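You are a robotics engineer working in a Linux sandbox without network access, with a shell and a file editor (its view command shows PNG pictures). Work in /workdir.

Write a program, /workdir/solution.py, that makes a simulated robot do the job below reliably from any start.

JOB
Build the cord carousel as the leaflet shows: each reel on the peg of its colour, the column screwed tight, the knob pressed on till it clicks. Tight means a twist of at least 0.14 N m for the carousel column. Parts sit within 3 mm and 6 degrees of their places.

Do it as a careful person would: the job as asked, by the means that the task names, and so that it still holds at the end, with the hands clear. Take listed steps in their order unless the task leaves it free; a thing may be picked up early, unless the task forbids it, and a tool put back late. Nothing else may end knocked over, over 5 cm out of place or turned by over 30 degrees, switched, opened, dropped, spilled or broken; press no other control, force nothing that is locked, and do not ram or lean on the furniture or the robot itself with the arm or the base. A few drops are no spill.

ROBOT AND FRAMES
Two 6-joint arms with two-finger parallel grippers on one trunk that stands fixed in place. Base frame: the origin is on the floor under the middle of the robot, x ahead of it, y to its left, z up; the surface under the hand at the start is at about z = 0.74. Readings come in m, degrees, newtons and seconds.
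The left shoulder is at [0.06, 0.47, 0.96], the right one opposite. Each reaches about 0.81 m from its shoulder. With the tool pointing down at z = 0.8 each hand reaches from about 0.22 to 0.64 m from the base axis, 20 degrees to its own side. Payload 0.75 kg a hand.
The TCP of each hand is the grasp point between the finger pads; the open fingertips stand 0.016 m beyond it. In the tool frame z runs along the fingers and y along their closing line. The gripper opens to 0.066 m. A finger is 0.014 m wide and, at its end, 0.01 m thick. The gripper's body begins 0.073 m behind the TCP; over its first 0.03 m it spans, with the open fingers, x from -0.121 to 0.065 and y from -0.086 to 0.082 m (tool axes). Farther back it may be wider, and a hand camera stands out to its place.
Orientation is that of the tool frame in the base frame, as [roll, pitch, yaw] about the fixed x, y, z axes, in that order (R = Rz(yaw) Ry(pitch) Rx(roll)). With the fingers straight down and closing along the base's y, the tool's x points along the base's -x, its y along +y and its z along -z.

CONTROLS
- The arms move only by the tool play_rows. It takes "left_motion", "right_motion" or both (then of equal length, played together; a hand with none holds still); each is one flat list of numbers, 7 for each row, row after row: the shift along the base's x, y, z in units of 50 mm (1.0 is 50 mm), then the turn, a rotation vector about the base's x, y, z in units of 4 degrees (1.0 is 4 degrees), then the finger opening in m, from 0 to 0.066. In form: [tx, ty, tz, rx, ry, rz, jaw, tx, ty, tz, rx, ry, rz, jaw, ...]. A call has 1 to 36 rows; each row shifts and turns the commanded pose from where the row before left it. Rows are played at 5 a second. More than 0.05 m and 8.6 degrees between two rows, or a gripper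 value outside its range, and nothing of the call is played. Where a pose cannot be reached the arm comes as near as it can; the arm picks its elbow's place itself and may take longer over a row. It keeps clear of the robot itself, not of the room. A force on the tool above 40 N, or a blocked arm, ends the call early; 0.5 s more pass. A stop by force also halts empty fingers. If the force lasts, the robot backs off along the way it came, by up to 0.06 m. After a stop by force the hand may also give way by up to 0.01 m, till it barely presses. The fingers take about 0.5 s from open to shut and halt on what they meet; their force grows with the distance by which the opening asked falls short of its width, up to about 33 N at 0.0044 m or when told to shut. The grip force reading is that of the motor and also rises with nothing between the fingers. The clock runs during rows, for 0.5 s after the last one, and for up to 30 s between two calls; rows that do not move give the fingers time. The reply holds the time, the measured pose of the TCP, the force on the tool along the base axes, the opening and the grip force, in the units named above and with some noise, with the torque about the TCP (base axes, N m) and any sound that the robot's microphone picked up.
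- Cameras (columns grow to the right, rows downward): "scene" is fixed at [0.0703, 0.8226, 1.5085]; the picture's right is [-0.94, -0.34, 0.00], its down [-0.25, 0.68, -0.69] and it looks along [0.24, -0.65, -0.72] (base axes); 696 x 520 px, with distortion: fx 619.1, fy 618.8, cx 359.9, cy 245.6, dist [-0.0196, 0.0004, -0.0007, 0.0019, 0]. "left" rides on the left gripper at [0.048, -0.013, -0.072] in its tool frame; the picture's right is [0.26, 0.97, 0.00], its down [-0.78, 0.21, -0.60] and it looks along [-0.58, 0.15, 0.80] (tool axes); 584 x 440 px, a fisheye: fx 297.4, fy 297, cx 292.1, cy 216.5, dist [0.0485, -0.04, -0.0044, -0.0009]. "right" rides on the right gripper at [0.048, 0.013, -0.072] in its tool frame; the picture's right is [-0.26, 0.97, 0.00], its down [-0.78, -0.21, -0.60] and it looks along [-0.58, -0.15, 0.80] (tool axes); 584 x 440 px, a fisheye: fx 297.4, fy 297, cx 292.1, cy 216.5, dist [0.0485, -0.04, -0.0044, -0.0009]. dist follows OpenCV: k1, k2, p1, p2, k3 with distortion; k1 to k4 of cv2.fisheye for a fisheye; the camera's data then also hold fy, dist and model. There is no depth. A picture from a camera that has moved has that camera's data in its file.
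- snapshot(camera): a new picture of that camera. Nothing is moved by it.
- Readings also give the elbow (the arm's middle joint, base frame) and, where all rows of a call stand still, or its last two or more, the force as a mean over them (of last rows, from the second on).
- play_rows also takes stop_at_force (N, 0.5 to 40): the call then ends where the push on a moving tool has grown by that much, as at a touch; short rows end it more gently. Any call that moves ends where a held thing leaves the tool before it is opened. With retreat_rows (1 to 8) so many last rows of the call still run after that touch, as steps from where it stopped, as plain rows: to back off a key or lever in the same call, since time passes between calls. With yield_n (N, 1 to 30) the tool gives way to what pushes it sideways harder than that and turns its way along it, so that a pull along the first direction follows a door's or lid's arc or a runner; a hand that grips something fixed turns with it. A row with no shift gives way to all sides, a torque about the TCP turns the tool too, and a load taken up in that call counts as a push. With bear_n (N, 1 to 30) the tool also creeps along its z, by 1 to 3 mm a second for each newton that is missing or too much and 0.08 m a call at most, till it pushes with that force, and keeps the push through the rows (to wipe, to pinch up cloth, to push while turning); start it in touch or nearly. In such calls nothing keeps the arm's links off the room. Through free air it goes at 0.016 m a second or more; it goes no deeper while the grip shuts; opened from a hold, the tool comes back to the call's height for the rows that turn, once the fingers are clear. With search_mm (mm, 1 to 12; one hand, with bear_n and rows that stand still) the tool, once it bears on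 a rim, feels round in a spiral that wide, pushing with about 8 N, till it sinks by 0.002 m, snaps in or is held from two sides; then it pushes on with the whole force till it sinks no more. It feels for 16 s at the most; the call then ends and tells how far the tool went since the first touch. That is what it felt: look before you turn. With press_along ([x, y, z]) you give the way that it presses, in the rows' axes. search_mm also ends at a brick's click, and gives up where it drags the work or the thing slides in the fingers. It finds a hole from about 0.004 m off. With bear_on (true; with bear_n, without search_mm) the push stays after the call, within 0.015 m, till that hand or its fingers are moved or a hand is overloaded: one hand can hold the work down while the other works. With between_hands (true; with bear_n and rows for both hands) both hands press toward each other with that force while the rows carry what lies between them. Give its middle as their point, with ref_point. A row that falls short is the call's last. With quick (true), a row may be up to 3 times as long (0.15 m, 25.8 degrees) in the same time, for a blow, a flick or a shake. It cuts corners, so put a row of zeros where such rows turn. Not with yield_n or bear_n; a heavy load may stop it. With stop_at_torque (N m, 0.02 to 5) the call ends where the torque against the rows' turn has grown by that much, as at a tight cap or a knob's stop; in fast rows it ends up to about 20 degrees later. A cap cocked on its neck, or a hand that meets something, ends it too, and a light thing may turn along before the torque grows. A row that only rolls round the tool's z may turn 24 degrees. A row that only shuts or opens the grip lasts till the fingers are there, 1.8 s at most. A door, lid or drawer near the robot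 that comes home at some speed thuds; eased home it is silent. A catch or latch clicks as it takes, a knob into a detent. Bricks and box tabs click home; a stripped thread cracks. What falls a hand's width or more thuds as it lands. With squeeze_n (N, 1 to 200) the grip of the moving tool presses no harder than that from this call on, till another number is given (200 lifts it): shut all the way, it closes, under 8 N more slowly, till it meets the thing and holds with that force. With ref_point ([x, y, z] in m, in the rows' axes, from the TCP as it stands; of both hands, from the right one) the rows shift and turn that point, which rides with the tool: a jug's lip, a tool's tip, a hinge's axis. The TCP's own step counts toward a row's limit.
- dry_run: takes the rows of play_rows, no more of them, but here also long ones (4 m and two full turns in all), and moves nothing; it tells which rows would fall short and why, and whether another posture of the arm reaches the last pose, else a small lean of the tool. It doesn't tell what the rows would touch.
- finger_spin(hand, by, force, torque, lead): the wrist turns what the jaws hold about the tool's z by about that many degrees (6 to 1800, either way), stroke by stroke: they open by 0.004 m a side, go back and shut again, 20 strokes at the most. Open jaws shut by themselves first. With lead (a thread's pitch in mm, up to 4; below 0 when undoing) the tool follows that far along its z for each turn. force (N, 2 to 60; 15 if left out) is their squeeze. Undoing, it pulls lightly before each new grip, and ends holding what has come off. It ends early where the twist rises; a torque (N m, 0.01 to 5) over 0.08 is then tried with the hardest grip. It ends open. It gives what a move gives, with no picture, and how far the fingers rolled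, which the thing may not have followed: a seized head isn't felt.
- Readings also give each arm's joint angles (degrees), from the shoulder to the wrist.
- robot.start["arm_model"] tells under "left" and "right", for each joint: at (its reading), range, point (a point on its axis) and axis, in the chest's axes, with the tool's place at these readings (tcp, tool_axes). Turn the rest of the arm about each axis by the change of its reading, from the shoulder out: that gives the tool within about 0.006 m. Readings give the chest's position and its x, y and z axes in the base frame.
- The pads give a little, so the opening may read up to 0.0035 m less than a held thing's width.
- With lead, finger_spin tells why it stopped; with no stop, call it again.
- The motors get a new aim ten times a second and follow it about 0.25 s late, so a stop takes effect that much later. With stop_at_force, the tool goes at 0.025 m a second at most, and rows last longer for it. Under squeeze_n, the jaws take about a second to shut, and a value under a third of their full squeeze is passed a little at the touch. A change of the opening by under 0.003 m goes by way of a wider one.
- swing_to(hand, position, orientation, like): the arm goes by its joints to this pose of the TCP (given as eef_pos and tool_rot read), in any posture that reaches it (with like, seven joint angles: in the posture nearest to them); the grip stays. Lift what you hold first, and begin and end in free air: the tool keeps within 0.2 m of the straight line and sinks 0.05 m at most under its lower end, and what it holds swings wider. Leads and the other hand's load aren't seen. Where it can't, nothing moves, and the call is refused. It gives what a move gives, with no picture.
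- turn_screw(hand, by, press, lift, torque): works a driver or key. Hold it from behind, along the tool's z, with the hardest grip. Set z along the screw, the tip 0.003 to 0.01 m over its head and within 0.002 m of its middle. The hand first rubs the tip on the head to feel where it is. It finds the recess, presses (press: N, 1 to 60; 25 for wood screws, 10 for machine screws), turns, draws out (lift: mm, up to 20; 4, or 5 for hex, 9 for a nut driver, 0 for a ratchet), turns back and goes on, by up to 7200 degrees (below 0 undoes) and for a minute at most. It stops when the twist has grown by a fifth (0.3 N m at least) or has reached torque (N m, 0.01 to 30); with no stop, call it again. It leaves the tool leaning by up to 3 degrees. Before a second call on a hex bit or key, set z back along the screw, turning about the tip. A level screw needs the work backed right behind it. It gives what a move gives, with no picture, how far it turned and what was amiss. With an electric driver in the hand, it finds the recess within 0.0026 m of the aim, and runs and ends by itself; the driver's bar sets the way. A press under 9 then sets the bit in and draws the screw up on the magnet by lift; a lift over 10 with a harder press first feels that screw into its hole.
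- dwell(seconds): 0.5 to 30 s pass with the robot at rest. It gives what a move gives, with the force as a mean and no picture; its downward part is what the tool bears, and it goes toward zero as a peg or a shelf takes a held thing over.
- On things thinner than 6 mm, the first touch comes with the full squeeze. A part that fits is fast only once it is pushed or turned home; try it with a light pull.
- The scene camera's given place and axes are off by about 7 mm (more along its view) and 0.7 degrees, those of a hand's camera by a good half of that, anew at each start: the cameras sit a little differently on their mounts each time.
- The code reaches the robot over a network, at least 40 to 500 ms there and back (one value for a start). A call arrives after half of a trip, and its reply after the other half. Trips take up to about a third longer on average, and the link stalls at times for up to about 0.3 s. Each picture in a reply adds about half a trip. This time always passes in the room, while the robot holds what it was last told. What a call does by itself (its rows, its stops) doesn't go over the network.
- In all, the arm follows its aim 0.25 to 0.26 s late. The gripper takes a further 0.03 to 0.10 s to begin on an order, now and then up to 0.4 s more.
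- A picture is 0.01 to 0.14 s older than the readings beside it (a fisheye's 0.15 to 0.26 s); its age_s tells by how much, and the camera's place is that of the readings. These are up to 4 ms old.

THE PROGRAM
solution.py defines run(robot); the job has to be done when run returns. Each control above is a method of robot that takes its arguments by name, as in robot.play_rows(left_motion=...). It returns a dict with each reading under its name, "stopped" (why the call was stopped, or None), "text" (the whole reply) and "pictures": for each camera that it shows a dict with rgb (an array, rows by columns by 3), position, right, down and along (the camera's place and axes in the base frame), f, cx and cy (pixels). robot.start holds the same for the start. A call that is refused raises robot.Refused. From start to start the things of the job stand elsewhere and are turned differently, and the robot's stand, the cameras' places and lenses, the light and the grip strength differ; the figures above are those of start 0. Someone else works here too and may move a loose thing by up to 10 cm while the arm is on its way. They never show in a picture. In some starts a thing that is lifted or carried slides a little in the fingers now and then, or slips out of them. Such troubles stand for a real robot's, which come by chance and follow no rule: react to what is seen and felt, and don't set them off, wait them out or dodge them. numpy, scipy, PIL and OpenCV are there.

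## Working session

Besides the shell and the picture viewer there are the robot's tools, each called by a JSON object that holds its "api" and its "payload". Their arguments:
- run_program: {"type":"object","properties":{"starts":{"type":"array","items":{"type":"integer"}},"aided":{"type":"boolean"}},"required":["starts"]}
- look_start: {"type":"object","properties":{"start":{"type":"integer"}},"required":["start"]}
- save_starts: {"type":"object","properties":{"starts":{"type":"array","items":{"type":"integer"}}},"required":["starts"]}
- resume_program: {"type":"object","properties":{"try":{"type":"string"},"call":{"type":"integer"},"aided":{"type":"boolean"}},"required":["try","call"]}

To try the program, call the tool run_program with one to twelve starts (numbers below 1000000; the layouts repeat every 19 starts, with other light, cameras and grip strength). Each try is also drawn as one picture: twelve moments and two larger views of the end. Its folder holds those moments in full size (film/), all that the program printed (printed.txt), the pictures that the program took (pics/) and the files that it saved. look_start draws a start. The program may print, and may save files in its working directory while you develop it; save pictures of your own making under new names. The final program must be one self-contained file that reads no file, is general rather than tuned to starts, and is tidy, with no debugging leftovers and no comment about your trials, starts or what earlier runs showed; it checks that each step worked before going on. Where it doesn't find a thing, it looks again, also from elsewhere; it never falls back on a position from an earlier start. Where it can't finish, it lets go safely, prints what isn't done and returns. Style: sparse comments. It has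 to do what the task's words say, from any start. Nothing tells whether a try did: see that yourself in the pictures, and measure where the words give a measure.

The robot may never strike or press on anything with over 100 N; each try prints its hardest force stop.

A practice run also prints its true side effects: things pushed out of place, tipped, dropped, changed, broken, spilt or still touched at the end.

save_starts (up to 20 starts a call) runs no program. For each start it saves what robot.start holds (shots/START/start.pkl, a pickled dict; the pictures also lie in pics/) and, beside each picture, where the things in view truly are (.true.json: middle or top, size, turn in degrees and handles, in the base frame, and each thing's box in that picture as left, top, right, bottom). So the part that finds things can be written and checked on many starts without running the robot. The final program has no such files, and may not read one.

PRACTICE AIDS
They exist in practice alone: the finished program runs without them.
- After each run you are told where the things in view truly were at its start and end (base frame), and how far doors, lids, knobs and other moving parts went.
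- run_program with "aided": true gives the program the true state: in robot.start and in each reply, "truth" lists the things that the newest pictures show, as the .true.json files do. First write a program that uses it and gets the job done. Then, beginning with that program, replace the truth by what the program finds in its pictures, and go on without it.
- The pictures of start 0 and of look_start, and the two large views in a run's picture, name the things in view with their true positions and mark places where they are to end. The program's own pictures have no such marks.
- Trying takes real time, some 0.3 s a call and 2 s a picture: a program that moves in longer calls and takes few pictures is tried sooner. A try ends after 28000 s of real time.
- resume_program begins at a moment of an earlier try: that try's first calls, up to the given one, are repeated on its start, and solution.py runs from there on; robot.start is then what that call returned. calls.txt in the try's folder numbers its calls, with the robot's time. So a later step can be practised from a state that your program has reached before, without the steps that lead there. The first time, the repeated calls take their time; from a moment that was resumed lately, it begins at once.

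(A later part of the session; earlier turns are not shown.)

```bash
cd /workdir && cat src/c_see.py | head -330
```

```text
# ---------------------------------------------------------------- parts

# Turned profiles as (radius, height) in mm. A third number of 1 marks a corner that shows only
# as an outline, 2 one that does not show.
PROFILES = {
    "foot": [(77.4, 1), (77.4, 12.7), (20, 21.5, 2), (6, 22, 2), (6, 54), (3.9, 56, 2), (3.9, 68.4), (3, 69.3, 1),
             (0, 69.3, 2)],
    "ring": [(18, 0), (18, 10), (6.6, 10)],
    "large": [(96, 0), (96, 8), (14, 8), (14, 24), (6.2, 24)],
    "small": [(90, 0), (90, 8), (14, 8), (14, 24), (6.2, 24)],
    "peg": [(15, 8), (15, 29.6, 1), (13.3, 33.9, 1), (0, 33.9, 2)],
    "reel": [(16.2, 0.2), (24, 1), (23.9, 44.5, 2), (24.5, 44.6), (24.5, 46, 1), (16.2, 46)],
    "column": [(4.2, 0), (14, 0), (14, 43.5, 2), (18, 50, 1), (18, 56), (6, 56), (6, 92, 1), (4.6, 93.5), (0, 93.5, 2)],
    "knob": [(6.2, 0), (12.6, 0), (12.6, 9.5, 2), (16.6, 17.7, 1), (16.6, 35, 1), (13, 41, 1), (0, 42, 2)],
}
SHAPE = {kind: np.array([c[:2] for c in profile]) / 1000 for kind, profile in PROFILES.items()}
CORNER = {kind: np.array([(*c, 0)[2] for c in profile]) for kind, profile in PROFILES.items()}
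PEG_CIRCLE, PLATE = 0.063, 0.008
TIERS = {"large": ("red", "orange", "yellow", "pink", "white"), "small": ("green", "teal", "blue", "purple", "black")}
# Finger sections along the tool's z: z, x from, x to, y from and y to beyond half the opening.
FINGER = np.array([(16, -2, 4, 0, 2), (0, -7, 8, 1, 8), (-20, -15, 12, 3, 17), (-32, -20, 15, 4.5, 22),
                   (-40, -23, 18, 5, 23), (-48, -26, 25, 6, 24), (-58, -30, 25, 7, 25),
                   (-73, -36, 12, 8.5, 27)]) / 1000


class Part:
    """A part: p is the middle of its underside, R's z its axis and, on a turntable, R's x the first peg."""

    def __init__(self, kind, p, R=None, colour=None):
        self.kind, self.colour = kind, colour
        self.p = np.array(p, float)
        self.R = np.eye(3) if R is None else R
        self.radius, self.height = SHAPE[kind].max(0)
        self.pegs, self.loaded, self.axial = [], set(), []
        self.fitted = self.lost = self.astray = False

    def __str__(self):
        return {"reel": f"{self.colour} reel", "large": "large turntable", "small": "small turntable"}.get(
            self.kind, self.kind)

    def peg(self, k):
        return self.p + self.R @ rz(72 * k) @ [PEG_CIRCLE, 0, 0]

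    def pieces(self):
        """The part itself, what is fitted along its axis, and its pegs or the reels on them."""
        return ([(self.kind, self.p)] + [(kind, np.r_[self.p[:2], z]) for kind, z in self.axial]
                + [("reel", self.peg(k) + PLATE * self.R[:, 2]) if k in self.loaded else ("peg", self.peg(k))
                   for k in range(5 * (self.kind in TIERS))])

    def lean(self):
        return np.degrees(np.arccos(np.clip(self.R[2, 2], -1, 1)))

    def middle(self):
        return self.p + self.R[:, 2] * self.height / 2

    def flip(self):
        self.p, self.R = self.p + self.R[:, 2] * self.height, self.R @ rx(180)

    def placed(self, p, R=None):
        """A copy of the part that stands upright at a place, or is astray there in the pose given."""
        twin = copy(self)
        twin.p, twin.astray = np.array(p, float), R is not None
        twin.R = R if twin.astray else swing(self.R[:, 2], UP) @ self.R
        return twin


def contour(kind, eyes, step):
    """For eyes (n x 3) in a turned piece's frame: points and tangents of its corners and outlines, and which show."""
    shape, (x, y, high) = SHAPE[kind], eyes.T[..., None]
    far, toward = np.hypot(x, y) + 1e-9, np.arctan2(y, x)
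    side = np.diff(shape, axis=0)
    normal = np.c_[side[:, 1], -side[:, 0]] / norm(side, axis=1)[:, None]
    rows = []
    for k, (r, z) in enumerate(shape):
        if CORNER[kind][k] < 2:
            a = np.linspace(0, 2 * np.pi, int(np.clip(2 * np.pi * r / step, 10, 140)), endpoint=False)
            faces = sum(n[0] * (far * np.cos(a - toward) - r) + n[1] * (high - z) > 0
                        for n in normal[max(k - 1, 0):k + 1])
            rows.append(np.broadcast_arrays(r, z, a, 0, 0, 1, faces == 1 if CORNER[kind][k] else faces > 0))
    for (r, z), (dr, dz), n in zip(shape, side, normal):
        count = round(dz / step)
        if n[0] > 0.2 and count:
            t, grazing = (np.arange(count) + 0.5) / count, (r - n[1] / n[0] * (high - z)) / far
            for a in toward + np.multiply.outer([-1, 1], np.arccos(np.clip(grazing, -1, 1))):
                rows.append(np.broadcast_arrays(r + t * dr, z + t * dz, a, -n[1], n[0], 0, abs(grazing) < 1))
    r, z, a, out, up, around, shows = np.concatenate(rows, axis=2)
    c, s = np.cos(a), np.sin(a)
    return np.stack([r * c, r * s, z], -1), np.stack([out * c - around * s, out * s + around * c, up], -1), shows > 0


def shaded(points, eye, kind):
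    """Which points a turned piece hides from the eye, all in the piece's own frame."""
    hidden, ray, skin = np.zeros(len(points), bool), eye - points, 4e-4
    rise = np.where(abs(ray[:, 2]) < 1e-9, 1e-9, ray[:, 2])
    for (r0, z0), (r1, z1) in zip(SHAPE[kind], SHAPE[kind][1:]):
        if z1 - z0 < 2.2 * skin:
            continue
        ends = (np.array([[z0 + skin], [z1 - skin]]) - points[:, 2]) / rise
        first, last = np.maximum(ends.min(0), 0), np.minimum(ends.max(0), 1)
        slope = (r1 - r0) / (z1 - z0)
        r, dr = r0 - skin + slope * (points[:, 2] - z0), slope * rise
        a = (ray[:, :2] ** 2).sum(1) - dr**2
        b = (points[:, :2] * ray[:, :2]).sum(1) - r * dr
        c = (points[:, :2] ** 2).sum(1) - r**2
        t = np.array([first, last, np.clip(-b / np.where(abs(a) < 1e-12, 1e-12, a), first, np.maximum(first, last))])
        hidden |= (last > first) & ((a * t * t + 2 * b * t + c).min(0) < 0)
    return hidden


# ---------------------------------------------------------------- pictures

def edge_field(image, blur, floor):
    """Twice the angle of each edge as a complex number, of length near 1 on any clear edge."""
    image = cv2.GaussianBlur(image, (0, 0), blur)
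    gx, gy = cv2.Sobel(image, -1, 1, 0, scale=1 / 8), cv2.Sobel(image, -1, 0, 1, scale=1 / 8)
    xx, yy, xy = (cv2.transform(square, np.ones((1, 3))) for square in (gx * gx, gy * gy, gx * gy))
    return ((xx - yy + 2j * xy) / (xx + yy + floor)).astype(np.complex64)


class View:
    """A picture of a hand's fisheye camera."""

    def __init__(self, hand, picture):
        self.hand, self.opening = hand, hand.opening
        self.image = picture["rgb"].astype(np.float32)
        self.f, self.c = np.array([picture["f"], picture["fy"]]), np.array([picture["cx"], picture["cy"]])
        self.k = np.array(picture["dist"])
        R = camera_axes(picture) @ hand.mount[1].T
        self.q = hand.inverse(picture["position"] - R @ hand.mount[0], R)
        self.fix = np.zeros(6)
        self.fields = {}
        self.place()
        self.mask()

    def place(self):
        p, R = self.hand.camera(self.q)
        self.p, self.R = p + self.fix[:3] / 1000, turn(self.fix[3:]) @ R

    def mask(self):
        """Marks the pixels clear of the fingers and of the lens's rim."""
        p, R = self.hand.lens()
        clear = np.zeros(self.image.shape[:2], np.uint8)
        cv2.circle(clear, self.c.astype(int).tolist(), 303, 1, -1)
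        for side in (-1, 1):
            rims = [self.pixels((np.array([(x, side * (self.opening / 2 + y), z) for x in np.linspace(x0, x1, 4)
                                           for y in (y0, y1)]) - p) @ R) for z, x0, x1, y0, y1 in FINGER]
            for a, b in zip(rims, rims[1:]):
                cv2.fillConvexPoly(clear, cv2.convexHull(np.vstack([a, b]).astype(np.int32)), 0)
        disc = cv2.getStructuringElement(cv2.MORPH_ELLIPSE, (11, 11))
        self.clear = cv2.erode(clear, disc, borderType=cv2.BORDER_CONSTANT, borderValue=0) > 0
        self.fields = {}

    def pixels(self, X):
        off = np.hypot(X[..., 0], X[..., 1]) + 1e-12
        t = np.arctan2(off, X[..., 2])
        t2, k = np.minimum(t, 1.2) ** 2, self.k
        bent = t * (1 + t2 * (k[0] + t2 * (k[1] + t2 * (k[2] + t2 * k[3]))))
        return X[..., :2] * (bent / off)[..., None] * self.f + self.c

    def project(self, points):
        return self.pixels((points - self.p) @ self.R)

    def at(self, layer, uv):
        return layer[np.clip(uv[..., 1] + 0.5, 0, len(layer) - 1).astype(int),
                     np.clip(uv[..., 0] + 0.5, 0, layer.shape[1] - 1).astype(int)]

    def field(self, blur):
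        if blur not in self.fields:
            self.fields[blur] = edge_field(self.image, blur, 40 / blur) * self.clear
        return self.fields[blur]

    def sees(self, points, parts):
        """Which points are in the clear of the picture and not behind a part."""
        seen = self.at(self.clear, self.project(points))
        rays = (points - self.p) / norm(points - self.p, axis=1)[:, None]
        for part in parts:
            for kind, p in part.pieces():
                r, h = SHAPE[kind].max(0)
                middle = p + part.R[:, 2] * h / 2 - self.p
                near = seen & (middle @ middle - (rays @ middle) ** 2 < r * r + h * h / 4)
                if near.any():
                    seen[near] = ~shaded((points[near] - p) @ part.R, (self.p - p) @ part.R, kind)
        return seen

    def outline(self, parts, scene, spacing=4):
        """The parts' edges that should show: points, pixels, normals and the index of the part."""
        rows = [np.zeros((0, 7))]
        for index, part in enumerate(parts):
            for kind, p in part.pieces():
                if norm(p - self.p) < 0.6:
                    points, along, shows = contour(kind, [self.p - p] @ part.R, spacing * norm(p - self.p) / self.f[0])
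                    points, along = p + points[shows] @ part.R.T, along[shows] @ part.R.T
                    rows.append(np.c_[points, along, np.full(len(points), index)])
        rows = np.vstack(rows)
        rows = rows[self.sees(rows[:, :3], scene)]
        uv = self.project(rows[:, :3])
        along = self.project(rows[:, :3] + 1e-4 * rows[:, 3:6]) - uv
        return rows[:, :3], uv, along[:, ::-1] * [1, -1] / norm(along, axis=1)[:, None], rows[:, 6].astype(int)

    def edges(self, uv, normals, reach):
        """How far along each normal the likeliest edge lies, and its contrast."""
        steps = np.arange(-reach - 1.5, reach + 1.6, 0.5)
        line = uv[:, None] + steps[:, None] * normals[:, None]
        across = (normals[:, ::-1] * [-1, 1])[:, None]
        profile = sum(cv2.remap(self.image, (line + k * across).astype(np.float32), None, cv2.INTER_CUBIC,
                                borderMode=cv2.BORDER_REPLICATE) for k in (-1.2, 0, 1.2))
        slope = norm(profile[:, 4:] + profile[:, 3:-1] - profile[:, 1:-3] - profile[:, :-4], axis=2) / 9
        a, b, c, steps = slope[:, :-2], slope[:, 1:-1], slope[:, 2:], steps[3:-3]
        merit = ((b >= a) & (b >= c)) * np.sqrt(b) * np.exp(-0.5 * (steps / reach) ** 2)
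        best = np.arange(len(uv)), merit.argmax(1)
        a, b, c = a[best], b[best], c[best]
        between = np.clip(0.5 * (a - c) / np.minimum(a - 2 * b + c, -1e-6), -0.5, 0.5)
        return steps[best[1]] + 0.5 * between, b * (merit[best] > 0)


def camera_axes(picture):
    u, _, vt = np.linalg.svd(np.array([picture["right"], picture["down"], picture["along"]]).T)
    return u @ vt


def match(views, part, scene):
    """How well the pictures show a part's edges (about 0 for clutter, 1 at best), and on how many points."""
    scores = [np.zeros(0)]
    for view in views:
        _, uv, n, _ = view.outline([part], scene)
        scores.append((view.at(view.field(1.0), uv) * (n[:, 0] - 1j * n[:, 1]) ** 2).real)
    scores = np.concatenate(scores)
    return scores.sum() / (len(scores) + 10), len(scores)


def seek(views, part, scene, spread):
    """Moves a part to where its edges match best. Spread: mm along and degrees about three axes (6 x n)."""
    lines = [(view, *view.outline([part], scene, 7)) for view in views]
    rng, best = np.random.default_rng(0), np.zeros((1, spread.shape[1]))
    for scale, blur, count in ((1, 2.0, 1200), (0.3, 2.0, 400), (0.15, 1.0, 300), (0.07, 1.0, 200)):
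        size = count, best.shape[1]
        tries = np.vstack([best, np.resize(best, size) + scale * rng.normal(size=size)])
        x = tries @ spread.T
        turns = Rotation.from_rotvec(x[:, 3:], degrees=True).as_matrix()
        merit = -0.3 * (tries**2).sum(1)
        for view, points, _, n, _ in lines:
            uv = view.project((points - part.p) @ turns.transpose(0, 2, 1) + part.p + x[:, None, :3] / 1000)
            merit = merit + (view.at(view.field(blur), uv) @ (n[:, 0] - 1j * n[:, 1]) ** 2).real
        best = tries[np.argsort(-merit)[:16]]
    x = spread @ best[0]
    part.p, part.R = part.p + x[:3] / 1000, turn(x[3:]) @ part.R


ARM_SPREAD = np.array([1.5, 1.5, 2, 4, 3, 3] + [7] * 3 + [0.4] * 3 + [3] * 3 + [0.4] * 3)
VIEW_SPREAD = np.array([0.25] * 3 + [0.06] * 3)


def adjust(views, parts, scene, spreads, hands=(), reaches=(3, 2, 1.5)):
    """Least squares on edges: moves the parts within their spreads and, if hands are given, calibrates them."""
    starts = np.cumsum([0] + [s.shape[1] for s in spreads] + [18] * len(hands) + [6] * len(views) * bool(hands))
    blocks = [slice(a, b) for a, b in zip(starts, starts[1:])]
    x = np.zeros(starts[-1])
    for hand, block in zip(hands, blocks[len(parts):]):
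        x[block] = hand.errors / ARM_SPREAD
    for reach in reaches:
        H, b = np.eye(len(x)), -x
        for v, view in enumerate(views):
            points, uv, n, index = view.outline(parts, scene)
            if not len(points):
                continue
            offset, contrast = view.edges(uv, n, reach)
            shift = np.stack([((view.project(points + 1e-5 * e) - uv) * n).sum(1) * 100 for e in np.eye(3)], 1)

            def slopes(centre, rows=slice(None)):
                return np.c_[shift[rows], np.radians(np.cross(points[rows] - centre, shift[rows]) * 1000)]

            J = np.zeros((len(uv), len(x)))
            for i in np.unique(index):
                J[index == i, blocks[i]] = slopes(parts[i].p, index == i) @ spreads[i]
            if hands:
                hand = view.hand
                p, R = hand.camera(view.q)
                moved = [hand.camera(view.q, hand.errors + 1e-3 * e) for e in np.diag(ARM_SPREAD)]
                chain = np.array([[*(a - p) * 1000, *turn_of(A @ R.T)] for a, A in moved]).T * 1000
                J[:, blocks[len(parts) + hands.index(hand)]] = -slopes(view.p) @ chain
                J[:, blocks[len(parts) + len(hands) + v]] = -slopes(view.p) * VIEW_SPREAD
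            weight = np.clip((contrast - 4) / 20, 0, 1) / (1 + (4 * offset / reach) ** 2)
            H, b = H + J.T @ (J * weight[:, None]), b + J.T @ (weight * offset)
        step = np.linalg.solve(H, b)
        x = x + step
        for part, spread, block in zip(parts, spreads, blocks):
            d = spread @ step[block]
            part.p, part.R = part.p + d[:3] / 1000, turn(d[3:]) @ part.R
        for hand, block in zip(hands, blocks[len(parts):]):
            hand.errors = x[block] * ARM_SPREAD
        for view, block in zip(views, blocks[len(parts) + len(hands):]):
            view.fix = x[block] * VIEW_SPREAD
            view.place()


def sliding(part, mm, degrees=0):
    """The spread of a part that stands level, or of one that is astray in any pose."""
    if part.astray:
        turns = part.R @ np.diag([1, 1, part.kind in TIERS]) * np.degrees(mm / 1000 / max(part.radius, 0.03))
        shifts = np.radians(np.cross(turns.T, part.p - part.middle())).T * 1000
        return np.block([[mm * np.eye(3), shifts], [np.zeros((3, 3)), turns]])
    return np.diag([mm, mm, 0, 0, 0, degrees])[:, [0, 1, 5][:2 + (part.kind in TIERS and degrees > 0)]]


# ---------------------------------------------------------------- search

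CELL = 0.0015
GRID = np.stack(np.meshgrid(0.12 + CELL * np.arange(464), -0.52 + CELL * np.arange(832), indexing="ij"), -1)
BLOCKS = cv2.resize(GRID, None, fx=1 / 8, fy=1 / 8, interpolation=cv2.INTER_AREA)
# The height of a part's plainest circles, and their radii.
CIRCLES = {"foot": (0.0127, 0.0774), "large": (0.008, 0.096), "small": (0.008, 0.09), "reel": (0.046, 0.0245, 0.0162),
           "ring": (0.01, 0.018, 0.0066), "column": (0.055, 0.018), "knob": (0.033, 0.0168)}


def circle_votes(view, kind, level=TABLE):
    """For each cell of the table: how well a part's circles show there, and what share of them is in view."""
    height, *radii = CIRCLES[kind]
    n, out = int(radii[0] / CELL) + 3, np.zeros((2, *GRID.shape[:2]), np.float32)
    points = np.dstack([BLOCKS, np.full(BLOCKS.shape[:2], level + height)])
    uv = view.project(points).astype(np.float32)
    steep = ((view.p[2] - points[..., 2]) / norm(points - view.p, axis=2) > 0.45) & view.at(view.clear, uv)
    if not steep.any():
        return out
    rows, cols = (slice(max(k.min() - 1 - n // 16, 0), k.max() + 2 + n // 16) for k in np.nonzero(steep))
    uv = cv2.resize(uv[rows, cols], None, fx=8, fy=8)
    seen = cv2.remap(view.clear.astype(np.float32), uv, None, cv2.INTER_NEAREST)
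    seen *= cv2.resize(cv2.dilate(steep[rows, cols].astype(np.float32), None), None, fx=8, fy=8)
    field = edge_field(cv2.remap(view.image, uv, None, cv2.INTER_LINEAR), 1.0, 40) * seen
```

```bash
cd /workdir && cat src/c_see.py | tail -n +331; cat src/d_views.py src/e_plan.py
```

```text
    z = np.arange(-n, n + 1) + 1j * np.arange(-n, n + 1)[:, None]
    ring = sum(np.exp(-((abs(z) - r / CELL) / 0.8) ** 2) for r in radii)
    ring, angle = ring / ring.sum(), 2 * np.angle(z)
    layers = [cv2.filter2D(layer, -1, ring * weight, borderType=cv2.BORDER_CONSTANT)
              for layer, weight in ((field.real, np.cos(angle)), (field.imag, np.sin(angle)), (seen, 1))]
    out[:, 8 * rows.start:8 * rows.stop, 8 * cols.start:8 * cols.stop] = layers[0] + layers[1], layers[2]
    return out


def peaks(score, count, least, apart):
    found, score = [], score.copy()
    while len(found) < count and score.max() > least:
        i, j = np.unravel_index(score.argmax(), score.shape)
        found.append(GRID[i, j])
        cv2.circle(score, (int(j), int(i)), int(apart / CELL), 0, -1)
    return found


def flanged(view, centre):
    """Whether a white ring with a darker hole, like a reel's top, shows round this point."""
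    a = np.radians(np.arange(0, 360, 20))
    ring, hole = (view.at(view.image, view.project(centre + r * np.c_[np.cos(a), np.sin(a), 0 * a])).min(1)
                  for r in (0.0203, 0.009))
    bright = np.percentile(view.image[view.clear].min(1), 70)
    return np.percentile(ring, 25) > max(1.12 * np.median(hole), 0.97 * bright)


def rough_calibration(views, hands):
    """Finds joint zeros under which the pictures agree on where the reels stand."""
    top, rays, owner = TABLE + CIRCLES["reel"][0], [], []
    for v, view in enumerate(views):
        votes, share = circle_votes(view, "reel")
        for xy in peaks(votes / np.maximum(share, 0.8), 10, 0.35, 0.05):
            if flanged(view, np.array([*xy, top])):
                rays.append(([*xy, top] - view.p) @ view.R)
                owner.append(v)
    if len(rays) < 12:
        raise Trouble("the reels are not to be seen")
    rays, owner = np.array(rays), np.array(owner)

    def spots(x):
        cameras = [v.hand.camera(v.q, np.r_[x.reshape(2, 9)[hands.index(v.hand)] * ARM_SPREAD[:9], np.zeros(9)])
                   for v in views]
        p, R = (np.array(c)[owner] for c in zip(*cameras))
        d = np.einsum("nij,nj->ni", R, rays)
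        return p[:, :2] + d[:, :2] * ((top - p[:, 2]) / d[:, 2])[:, None]

    x = np.zeros(18)
    for scale in (0.03, 0.02, 0.012, 0.007, 0.004, 0.003):
        s = spots(x)
        gaps = norm(s[:, None] - s, axis=2)
        i, j = np.nonzero((gaps < min(0.06, 5 * scale)) & (owner[:, None] < owner))
        weight = 1 / np.hypot(gaps[i, j], scale)[:, None]

        def misfit(x):
            s = spots(x)
            return np.r_[((s[i] - s[j]) * weight).ravel(), 0.5 * x]

        x = least_squares(misfit, x, max_nfev=4).x
    for hand, e in zip(hands, x.reshape(2, 9)):
        hand.errors = np.r_[e * ARM_SPREAD[:9], np.zeros(9)]
    for view in views:
        view.place()


# Shares of red and green, and brightness, relative to the table.
TINTS = {"red": (0.62, 0.19, -0.14), "orange": (0.6, 0.27, -0.1), "yellow": (0.5, 0.39, -0.06),
         "pink": (0.45, 0.25, -0.04), "white": (0.37, 0.33, -0.01), "green": (0.26, 0.48, -0.14),
         "teal": (0.17, 0.43, -0.1), "blue": (0.2, 0.27, -0.11), "purple": (0.35, 0.22, -0.11),
         "black": (0.36, 0.33, -0.2), "foot": (0.21, 0.34, -0.07), "ring": (0.51, 0.37, -0.06),
         "large": (0.46, 0.33, -0.02), "small": (0.35, 0.33, -0.06), "column": (0.44, 0.33, -0.08),
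         "knob": (0.61, 0.19, -0.12)}
# Where a colour is read: a radius, and one height for a top face or several for a side.
PATCHES = {"reel": (0.0245, 0.012, 0.02, 0.028, 0.036), "ring": (0.0125, 0.01), "knob": (0.0168, 0.02, 0.026, 0.032),
           "column": (0.0142, 0.01, 0.02, 0.03), "foot": (0.05, 0.018), "large": (0.035, 0.008),
           "small": (0.035, 0.008), "peg": (0.007, 0.034)}


def tint(views, kind, p, R, scene):
    radius, *heights = PATCHES[kind]
    a, z = (g.ravel() for g in np.meshgrid(np.radians(np.arange(0, 360, 15)), heights))
    out = np.c_[np.cos(a), np.sin(a), 0 * a] @ R.T
    points, colours = p + radius * out + z[:, None] * R[:, 2], []
    for view in views:
        ray = view.p - points
        seen = view.sees(points, scene) & (norm(ray, axis=1) < 0.5)
        if len(heights) > 1:
            seen &= (ray * out).sum(1) > 0.2 * norm(ray, axis=1)
        colours.extend(view.at(view.image, view.project(points[seen])) / view.hand.table_colour + 0.03)
    if len(colours) < 6:
        return None
    colour = np.median(colours, 0)
    return np.r_[colour[:2] / colour.sum(), 0.15 * np.log(colour.mean()) - 0.06 * (kind == "peg")]


def unlike(seen, name):
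    return 0.0 if seen is None else norm((seen - TINTS[name]) * [1, 1.5, 0.7])


def name_colours(tints, names):
    order = linear_sum_assignment([[unlike(t, name) for name in names] for t in tints])[1]
    return [names[k] for k in order]


def grade(views, part, scene):
    """The match of edges, less what scant evidence and a wrong colour speak against it."""
    views = best_views(views, part, 6)
    seen = tint(views, part.kind, part.p, part.R, scene)
    names = [part.kind] if part.kind != "reel" else [part.colour] if part.colour else TIERS["large"] + TIERS["small"]
    merit, count = match(views, part, scene)
    return merit - 6 / (count + 10) - 6 * max(0, min(unlike(seen, name) for name in names) - 0.06)


def best_views(views, part, count):
    a = np.radians(np.arange(0, 360, 30))
    rim = part.p + np.c_[part.radius * np.cos(a), part.radius * np.sin(a), part.height * (np.arange(12) % 2)] @ part.R.T
    return sorted(views, key=lambda v: -v.at(v.clear, v.project(rim)).mean() ** 2 / norm(v.p - part.p))[:count]


def proposals(views, model, scene, count):
    """Likely places of a part that stands upright at the model's height, as (grade, part), the best first."""
    votes, share = sum(circle_votes(view, model.kind, model.p[2]) for view in views)
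    score = votes / (np.maximum(share, 0.5) + 0.2)
    for other in scene:
        if abs(other.p[2] - model.p[2]) < 0.02 and not other.astray:
            score[norm(GRID - other.p[:2], axis=2) < other.radius + model.radius - 0.006] = 0
    found = []
    for xy in peaks(score, count, 0.2, model.radius):
        part = model.placed([*xy, model.p[2]])
        near = best_views(views, part, 4)
        spin(near[:2], part, [part])
        seek(near, part, scene + [part], sliding(part, 2, 2))
        found.append((grade(views, part, scene + [part]), part))
    return sorted(found, key=lambda f: -f[0])


def likeness(view, part):
    """For each pixel: how much of a patch of the part's size round it has the part's colour."""
    colour = cv2.GaussianBlur(view.image, (0, 0), 1.5) / view.hand.table_colour + 0.03
    seen = np.dstack([colour[..., :2] / colour.sum(2, keepdims=True), 0.15 * np.log(colour.mean(2))])
    own, table = (norm((seen - shade) * [1, 1.5, 0.4], axis=2)
                  for shade in (TINTS[part.colour or part.kind], (1 / 3, 1 / 3, -0.02)))
    like = np.exp(-(own / 0.06) ** 2) * (own < table) * view.clear
    return cv2.GaussianBlur(like.astype(np.float32), (0, 0), 500 * part.radius)


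class Clues:
    """What some pictures tell of a lost part: its colour, and the edges that no known part accounts for."""

    def __init__(self, views, part, scene):
        self.views, self.part = views, part
        self.likes, self.fields = [likeness(view, part) for view in views], []
        for view in views:
            fresh = np.ones(view.clear.shape, np.uint8)
            for u, v in view.outline(scene, scene, 2)[1].round().astype(int).tolist():
                cv2.circle(fresh, (u, v), 2, 0, -1)
            self.fields.append({blur: view.field(blur) * fresh for blur in (1.0, 2.0, 3.0)})

    def colour(self, middles):
        total, count = 0, 0.5
        for view, like in zip(self.views, self.likes):
            uv = view.project(middles)
            seen = view.at(view.clear, uv) & (norm(middles - view.p, axis=1) < 0.45)
            total, count = total + seen * view.at(like, uv), count + seen
        return total / count

    def merit(self, middles, R, blur):
        part, total, count = self.part, 0, 25
        p = middles - part.height / 2 * R[..., 2]
        for view, field in zip(self.views, self.fields):
            points, along, shows = contour(part.kind, np.einsum("ni,nij->nj", view.p - p, R), 0.004 + part.radius / 8)
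            to_view = R.transpose(0, 2, 1) @ view.R
            points = points @ to_view + ((p - view.p) @ view.R)[:, None]
            uv = view.pixels(points)
            d = (view.pixels(points + 1e-4 * along @ to_view) - uv) @ [1, -1j]
            shows &= view.at(view.clear, uv) & (norm(p - view.p, axis=1) < 0.45)[:, None]
            total = total - (shows * (view.at(field[blur], uv) * d / (d.conj() + 1e-12)).real).sum(1)
            count = count + shows.sum(1)
        return total / count + 0.2 * self.colour(middles)


def beneath(points, scene):
    """The height of whatever stands under these points."""
    tops = np.full(GRID.shape[:2], TABLE, np.float32)
    for x, y, r, z in sorted(Room(scene, 1).posts, key=lambda post: post[3]):
        cv2.circle(tops, (((y, x) - GRID[0, 0, ::-1]) / CELL).astype(int).tolist(), max(int(r / CELL) - 2, 0), z, -1)
    i, j = np.moveaxis(((points[..., :2] - GRID[0, 0]) / CELL).astype(int), -1, 0)
    return tops[np.clip(i, 0, len(tops) - 1), np.clip(j, 0, tops.shape[1] - 1)]


def hunt(views, part, scene, cells, near, reach, count=50000):
    """Likely poses of a part that may lie anyhow on the table or on other parts, as (grade, part), the best first."""
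    rng, half, clues = np.random.default_rng(0), part.height / 2, Clues(views, part, scene)
    cells = np.c_[cells, beneath(cells, scene) + min(part.radius, half)]
    weight = (clues.colour(cells) ** 3 + 0.002) * np.exp(-norm((cells - near)[:, :2], axis=1) / reach)
    middles = cells[rng.choice(len(cells), count, p=weight / weight.sum())] + rng.uniform(-0.0025, 0.0025, (count, 3))
    leans = rng.uniform(0, 30, count) if part.kind in TIERS else rng.choice([0, 90, 90, 90, 25, 50, 75, 105], count)
    R = Rotation.from_euler("yz", np.c_[leans, rng.uniform(0, 360, count)], degrees=True).as_matrix()
    hull = np.array([rz(a) @ [r, 0, z - half] for a in range(0, 360, 30)
                     for r, z in POSTS[part.kind] + [(SHAPE[part.kind][:2, 0].max(), 0)]]) @ R.transpose(0, 2, 1)
    middles[:, 2] = (beneath(middles[:, None] + hull, scene) - hull[..., 2]).max(1)
    merits = np.concatenate([clues.merit(middles[k:k + 2000], R[k:k + 2000], 3.0) for k in range(0, count, 2000)])
    merits -= 0.03 * norm((middles - near)[:, :2], axis=1) / reach
    found = []
    for _ in range(10):
        k = merits.argmax()
        alike = (norm((middles - middles[k])[:, :2], axis=1) < 0.02) & (R[..., 2] @ R[k, :, 2] > 0.85)
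        best = np.argsort(-np.where(alike, merits, -9))[:30]
        merits[alike], m, A = -9, middles[best], R[best]
        for step, blur in ((0.004, 3.0), (0.003, 2.0), (0.002, 2.0), (0.001, 1.0), (0.0005, 1.0)):
            shift, tip = step * rng.normal(size=(2, 750, 3)) * (np.arange(750) >= 30)[:, None]
            m = np.resize(m, (750, 3)) + shift
            A = Rotation.from_rotvec(tip / max(part.radius, 0.03)).as_matrix() @ np.resize(A, (750, 3, 3))
            best = np.argsort(-clues.merit(m, A, blur))[:30]
            m, A = m[best], A[best]
        twin = part.placed(m[0] - half * A[0, :, 2], A[0])
        spin(views, twin, scene + [twin])
        adjust(views, [twin], scene + [twin], [sliding(twin, 3)])
        found.append((grade(views, twin, scene + [twin]), twin))
    return sorted(found, key=lambda f: -f[0])


def spin(views, part, scene, loyalty=0.0):
    """Turns a turntable about its axis to where its pegs and their colours match best."""
    def merit(angle, colours):
        part.R = R @ rz(angle)
        misfits = [unlike(tint(views, kind, p, part.R, scene), name)
                   for (kind, p), name in zip(part.pieces()[-5:], colours)]
        return match(views, part, scene)[0] - sum(misfits) + loyalty * (angle == 0)

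    if part.kind in TIERS:
        for angles, colours in [(range(-36, 36, 4), [])] + [(range(0, 360, 72), part.pegs)] * bool(part.pegs):
            R = part.R
            part.R = R @ rz(max(angles, key=lambda angle: merit(angle, colours)))


def read_scene(views, hands):
    """Calibrates both arms and finds every part."""
    rough_calibration(views, hands)
    table = np.array([(x, y, TABLE) for x in np.arange(0.3, 0.6, 0.02) for y in np.arange(-0.3, 0.5, 0.02)])
    parts = []
    for kinds in (["reel"], ["foot", "small", "large"], ["ring", "column", "knob"]):
        for hand in hands:
            hand.table_colour = np.median(np.vstack([v.at(v.image, v.project(table[v.sees(table, parts)]))
                                                     for v in views if v.hand is hand]), 0)
        for kind in kinds:
            count = 10 if kind == "reel" else 1
            best = proposals(views, Part(kind, TABLE * UP), parts, count + 3)[:count]
            found = [part for merit, part in best if merit > 0.3]
            if len(found) < count:
                raise Trouble(f"no {kind} found" if count == 1 else "a reel is missing")
            parts += found
        adjust(views, parts, parts, [sliding(part, 10, 5) for part in parts], hands,
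               (2.5, 1.5) if "ring" in kinds else (6, 4, 3))
        for view in views:
            view.mask()
    reels = parts[:10]
    tints = [tint(views, "reel", reel.p, reel.R, parts) for reel in reels]
    for reel, seen, colour in zip(reels, tints, name_colours(tints, TIERS["large"] + TIERS["small"])):
        reel.colour = colour
        if seen is None or unlike(seen, colour) > 0.12:
            raise Trouble(f"the {reel} is not to be made out")
    for part in parts:
        if part.kind in TIERS:
            tints = [tint(views, "peg", part.peg(k), part.R, parts) for k in range(5)]
            part.pegs = name_colours(tints, TIERS[part.kind])
    return parts


# ---------------------------------------------------------------- lookouts

PARK = {"left": (0.22, 0.65, 1.0), "right": (0.3, -0.5, 1.0)}
# x, y, z of the tool, its heading beyond the arm's own, its tilt
SURVEY = {
    "right": [(0.26, 0.0, 0.99, -40, -10), (0.36, 0.0, 0.95, 40, 20), (0.44, -0.14, 0.97, 40, 35),
              (0.37, -0.11, 0.91, 70, -10), (0.5, -0.21, 0.98, 10, -10), (0.5, -0.12, 0.99, -30, 20),
              (0.42, -0.08, 0.96, -70, 25), (0.42, -0.26, 0.98, -70, -10), (0.31, -0.23, 0.99, -30, -15),
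              (0.18, -0.22, 0.95, 0, -10), (0.41, -0.35, 0.99, -10, -15)],
    "left": [(0.3, 0.19, 0.93, 40, -10), (0.31, 0.03, 0.99, 50, -15), (0.46, 0.05, 0.97, 70, 25),
             (0.39, 0.14, 0.96, -40, 25), (0.45, 0.18, 0.96, -60, 30), (0.46, 0.34, 1.0, 0, -20),
             (0.49, 0.44, 0.99, 30, -20), (0.44, 0.43, 0.95, 30, 35), (0.46, 0.43, 0.95, -30, 15),
             (0.29, 0.4, 0.99, -20, -10), (0.26, 0.46, 0.99, 10, -20)],
}


# ---------------------------------------------------------------- planning

# Width at the grip, lowest point of the fingers over the part's underside, grip point along the tool's z.
GRIPS = {"ring": (0.036, 0.0015, 0.011), "large": (0.028, 0.0095, 0.011), "small": (0.028, 0.0095, 0.011),
         "reel": (0.049, 0.016, 0.004), "column": (0.012, 0.059, 0.004), "knob": (0.033, 0.014, 0.004)}
# Where a part that lies on its side can be held across: the height along its axis and the width there.
GIRTHS = {"ring": [(0.005, 0.036)], "reel": [(0.023, 0.049)], "column": [(0.066, 0.012), (0.02, 0.032)],
          "knob": [(0.024, 0.033)]}
WIDE, LOOSE = 0.017, 0.01
TILTS = (0, 8, 16, 23, 30, 36, 42, 47, 52, -10, -20, -34, -42)
# The gripper's rail, the housing on its far side, the camera and the wrist, as balls in the tool frame.
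BODY = np.array([(x, y, z, 10) for x in range(-32, 21, 13) for y in range(-77, 78, 14) for z in (-82, -96)]
                + [(x, y, z, 15) for x in range(-108, -40, 15) for y in (-14, 0, 14) for z in (-105, -125)]
                + [(54, y, -80, 16) for y in (-13, 0, 13)] + [(38, 0, -92, 16)]
                + [(0, 0, z, 42) for z in range(-125, -201, -25)]) / 1000
POSTS = {kind: [(r, z) for r, z in shape if r > 0 and (shape >= (r, z)).all(1).sum() == 1]
         for kind, shape in SHAPE.items()}


def grasp(part, heading, tilt):
    """The tool's pose that holds a part, with heading and tilt as if the part were stood up the shortest way."""
    _, low, deep = GRIPS[part.kind]
    R, B = tool(heading, tilt), swing(UP, part.R[:, 2])
    return part.p + B @ ((low - (0.016 - deep) * R[2, 2] + 0.007 * abs(R[2, 0])) * UP - R @ [0.0015, 0, deep]), B @ R


def grabs(part):
    """All ways to hold a part that lies on its side, across it or by its ends, as (width, poses)."""
    axis = part.R[:, 2]
    turns = [swing(UP, axis) @ tool(heading, side * tilt)
             for heading, side, tilt in product(range(0, 360, 10), (-1, 1), range(45, 136, 15))]
    ways = [(width, [(part.p + height * axis - R @ [0.0015, 0, 0.004], R) for R in turns])
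            for height, width in GIRTHS.get(part.kind, ())]
    if part.kind in ("reel", "knob"):
        turns = [tool(bearing(axis) + side, tilt) for side in (-90, 90) for tilt in range(-50, 51, 10)]
        turns = [swing(R[:, 1], axis * np.sign(R[:, 1] @ axis)) @ R for R in turns]
        ways.append((part.height + 0.003, [(part.middle() - (part.radius - 0.0055) * R[:, 2], R) for R in turns]))
    return ways


def backed(kind, p, R, by=0.014):
    """The tool drawn back from a grasp till its fingertips are that far above the part."""
    way = UP - R[:, 2]
    return p + way / way[2] * (SHAPE[kind][:, 1].max() - GRIPS[kind][1] + by), R


def tool_balls(jaw):
    fingers = [(x, side * (jaw / 2 + y), z, 0) for z, x0, x1, y0, y1 in FINGER
               for x in np.linspace(x0, x1, 3) for y in (y0, y1) for side in (-1, 1)]
    return np.vstack([fingers, BODY])


def part_balls(part):
    """A held part as balls in its own frame."""
    a = np.radians(np.arange(0, 360, 10 if part.radius > 0.05 else 45))
    radii, heights = np.arange(SHAPE[part.kind][:2, 0].max(), 0, -0.02), (0, min(part.height, 0.034))
    return np.vstack([np.c_[r * np.cos(a), r * np.sin(a), 0 * a + z, 0 * a] for r in radii for z in heights])


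class Room:
    """What the arms keep clear of: the parts as round posts, and the leaflet that leans back behind them."""

    def __init__(self, parts, wall, floor=TABLE, target=None):
        rows, self.leaning, self.wall = [(0, 0, 0, 1)], [], wall
        for part in parts:
            if part.lean() < 3:
                rows += [(*p[:2], r, p[2] + z) for kind, p in part.pieces() for r, z in POSTS[kind]]
            else:
                low = GRIPS[part.kind][1] if part is target else 0
                posts = [(*((p - part.p) @ part.R)[:2], r, z)
                         for kind, p in part.pieces() for r, z in POSTS[kind] if z > low]
                self.leaning.append((part.p, part.R, np.array(posts)))
        self.posts = np.array([row for row in rows if row[3] > floor])

    def gap(self, hand, p, R, balls):
        def distance(c, posts, bottom):
            out = np.hypot(c[:, :1] - posts[:, 0], c[:, 1:2] - posts[:, 1]) - posts[:, 2]
            over = np.maximum(c[:, 2:] - posts[:, 3], bottom - c[:, 2:])
            return np.where((out > 0) & (over > 0), np.hypot(out, over), np.maximum(out, over)).min(1, initial=1)

        wrist = p - HAND * R[:, 2]
        forearm = wrist + np.outer([0.15, 0.3], hand.elbow(hand.joints(p, R)) - wrist)
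        c, r = np.vstack([p + balls[:, :3] @ R.T, forearm]), np.r_[balls[:, 3], 0.035, 0.035]
        gaps = [distance(c, self.posts[norm(self.posts[:, :2] - p[:2], axis=1) < 0.3], 0), c[:, 2] - TABLE + (r == 0),
                np.maximum((self.wall - c[:, 0]) * 0.89 + (c[:, 2] - TABLE) * 0.45, c[:, 2] - TABLE - 0.28)]
        gaps += [distance((c - origin) @ axes, posts, 0) for origin, axes, posts in self.leaning]
        return (np.min(gaps, 0) - r).min()


def awkwardness(hand, p, R):
    """The cost of the tool's lean and of its heading beyond the arm's own."""
    lean, beyond = np.degrees(np.arccos(np.clip(-R[2, 2], -1, 1))), hand.beyond(p, R)
    return (lean / 20) ** 2 + (beyond / 70) ** 2 if lean < 59 and abs(beyond) < 125 else np.inf


def best_stance(hand, part, poses, room, jaw, rise):
    """The cheapest of these poses in which the hand can be on a part and raise it, as (cost, pose), or None."""
    best, balls = (np.inf, None), tool_balls(jaw)
    for cost, (q, R) in sorted(((awkwardness(hand, *pose), pose) for pose in poses), key=lambda option: option[0]):
        if cost >= best[0]:
            break
        lift = max(0, TABLE + 0.001 - q[2] - (balls[:, :3] @ R[2])[balls[:, 3] == 0].min())
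        q = q + lift * UP
        hover = backed(part.kind, q, R)[0]
        slack = min(hand.slack(at, R) for at in (q, hover, q + rise * UP))
        if lift > 0.005 or slack < 0 or hand.berth(q, R, BODY) < 0:
            continue
        gap = min(room.gap(hand, at, R, balls) for at in (q, (q + hover) / 2, hover, q + rise * UP))
        bend = min(hand.joints(at, R)[2] for at in (q, q + rise * UP))
        cost += 2 * max(0, 1 - slack / 12) ** 2 + 4 * max(0, (52 - bend) / 25) ** 2 + 1000 * max(0, 0.008 - gap)
        if gap > 0.004 and cost < best[0]:
            best = cost, (q, R)
    return best if best[1] else None


def stances(hand, part, parts, wall, spare, rise):
    """The best stance at a part for each tilt of the tool against the part's axis."""
    room = Room(parts, wall, TABLE if part.lean() > 3 else part.p[2] + GRIPS[part.kind][1] - 0.0005, part)
    headings, jaw = hand.heading(part.p) + np.arange(-180, 180, 12), GRIPS[part.kind][0] + spare
    found = {tilt: best_stance(hand, part, [grasp(part, heading, tilt) for heading in headings], room, jaw, rise)
             for tilt in TILTS}
    return {tilt: stance for tilt, stance in found.items() if stance}


def pairing(takes, puts):
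    """The cheapest cost, hand, tilt and two poses that serve both ends of a move, or None."""
    return min(((takes[hand][tilt][0] + cost, hand, tilt, takes[hand][tilt][1], pose)
                for hand in puts for tilt, (cost, pose) in puts[hand].items() if tilt in takes[hand]),
               key=lambda plan: plan[0], default=None)


def least_cost(p, ways):
    """A quick guess at the cost of a move between p and a place that the hands have these stances for."""
    costs = [np.inf]
    for hand in ways:
        needed = np.degrees(np.arcsin(np.clip((norm(p[:2] - hand.shoulder[:2]) - 0.57) / HAND, 0, 1)))
        costs += [cost + (tilt / 20) ** 2 for tilt, (cost, _) in ways[hand].items() if tilt >= needed or needed == 0]
    return min(costs)


def route(hand, goal, room, balls, step):
    """The lowest clear way to a pose: up, round the shoulder (drawn in if need be) and down."""
    start, best = (hand.p, hand.R), (-np.inf, None)
    ends = [room.gap(hand, *pose, balls) for pose in (start, goal)]
    level, least = (min(start[0][2], goal[0][2]), 0) if hand.held else (max(start[0][2], goal[0][2]), -12)
    slack, berth = min(-2, hand.slack(*start), hand.slack(*goal)) - 1, min(0, hand.berth(*start, BODY)) - 0.003
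    ways = sorted(product(range(least, 20), range(5)), key=lambda way: abs(way[0]) + 8 * (way[0] < 0) + 2.5 * way[1])
    for rise, pull in ways:
        tops = []
        for p, R in (start, goal):
            inward = np.clip(norm((p - hand.shoulder)[:2]) - 0.35, 0, 0.04 * pull) * rz(hand.heading(p))[:, 0]
            tops.append((np.r_[p[:2], max(p[2], level + 0.015 * rise)] - inward, R))
        corners, poses, margin = [start, *tops, goal], [], 0
        for k in range(3):
            if k == 1 or norm(corners[k + 1][0] - corners[k][0]) > 1e-4:
                leg = hand.path(corners[k], corners[k + 1], 0.018, k == 1)
                wanted = 0.02 if k == 1 else min(0.02, ends[k // 2] - 0.002)
                if any(hand.slack(*pose) < slack or (k == 1 and hand.berth(*pose, BODY) < berth) for pose in leg):
                    margin = -np.inf
                    break
                wants = [min(wanted, ends[0] - 0.002 + 0.3 * norm(p - start[0]),
                             ends[1] - 0.002 + 0.3 * norm(p - goal[0])) for p, _ in leg]
                margin = min(margin, *(room.gap(hand, *pose, balls) - want for pose, want in zip(leg, wants)))
                poses += poses[-1:] + hand.path(corners[k], corners[k + 1], step, k == 1)
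        if margin >= 0:
            return poses
        best = max(best, (margin, poses), key=lambda way: way[0])
    if best[0] < -0.012:
        raise Setback("there is no clear way for the arm")
    return best[1]
```

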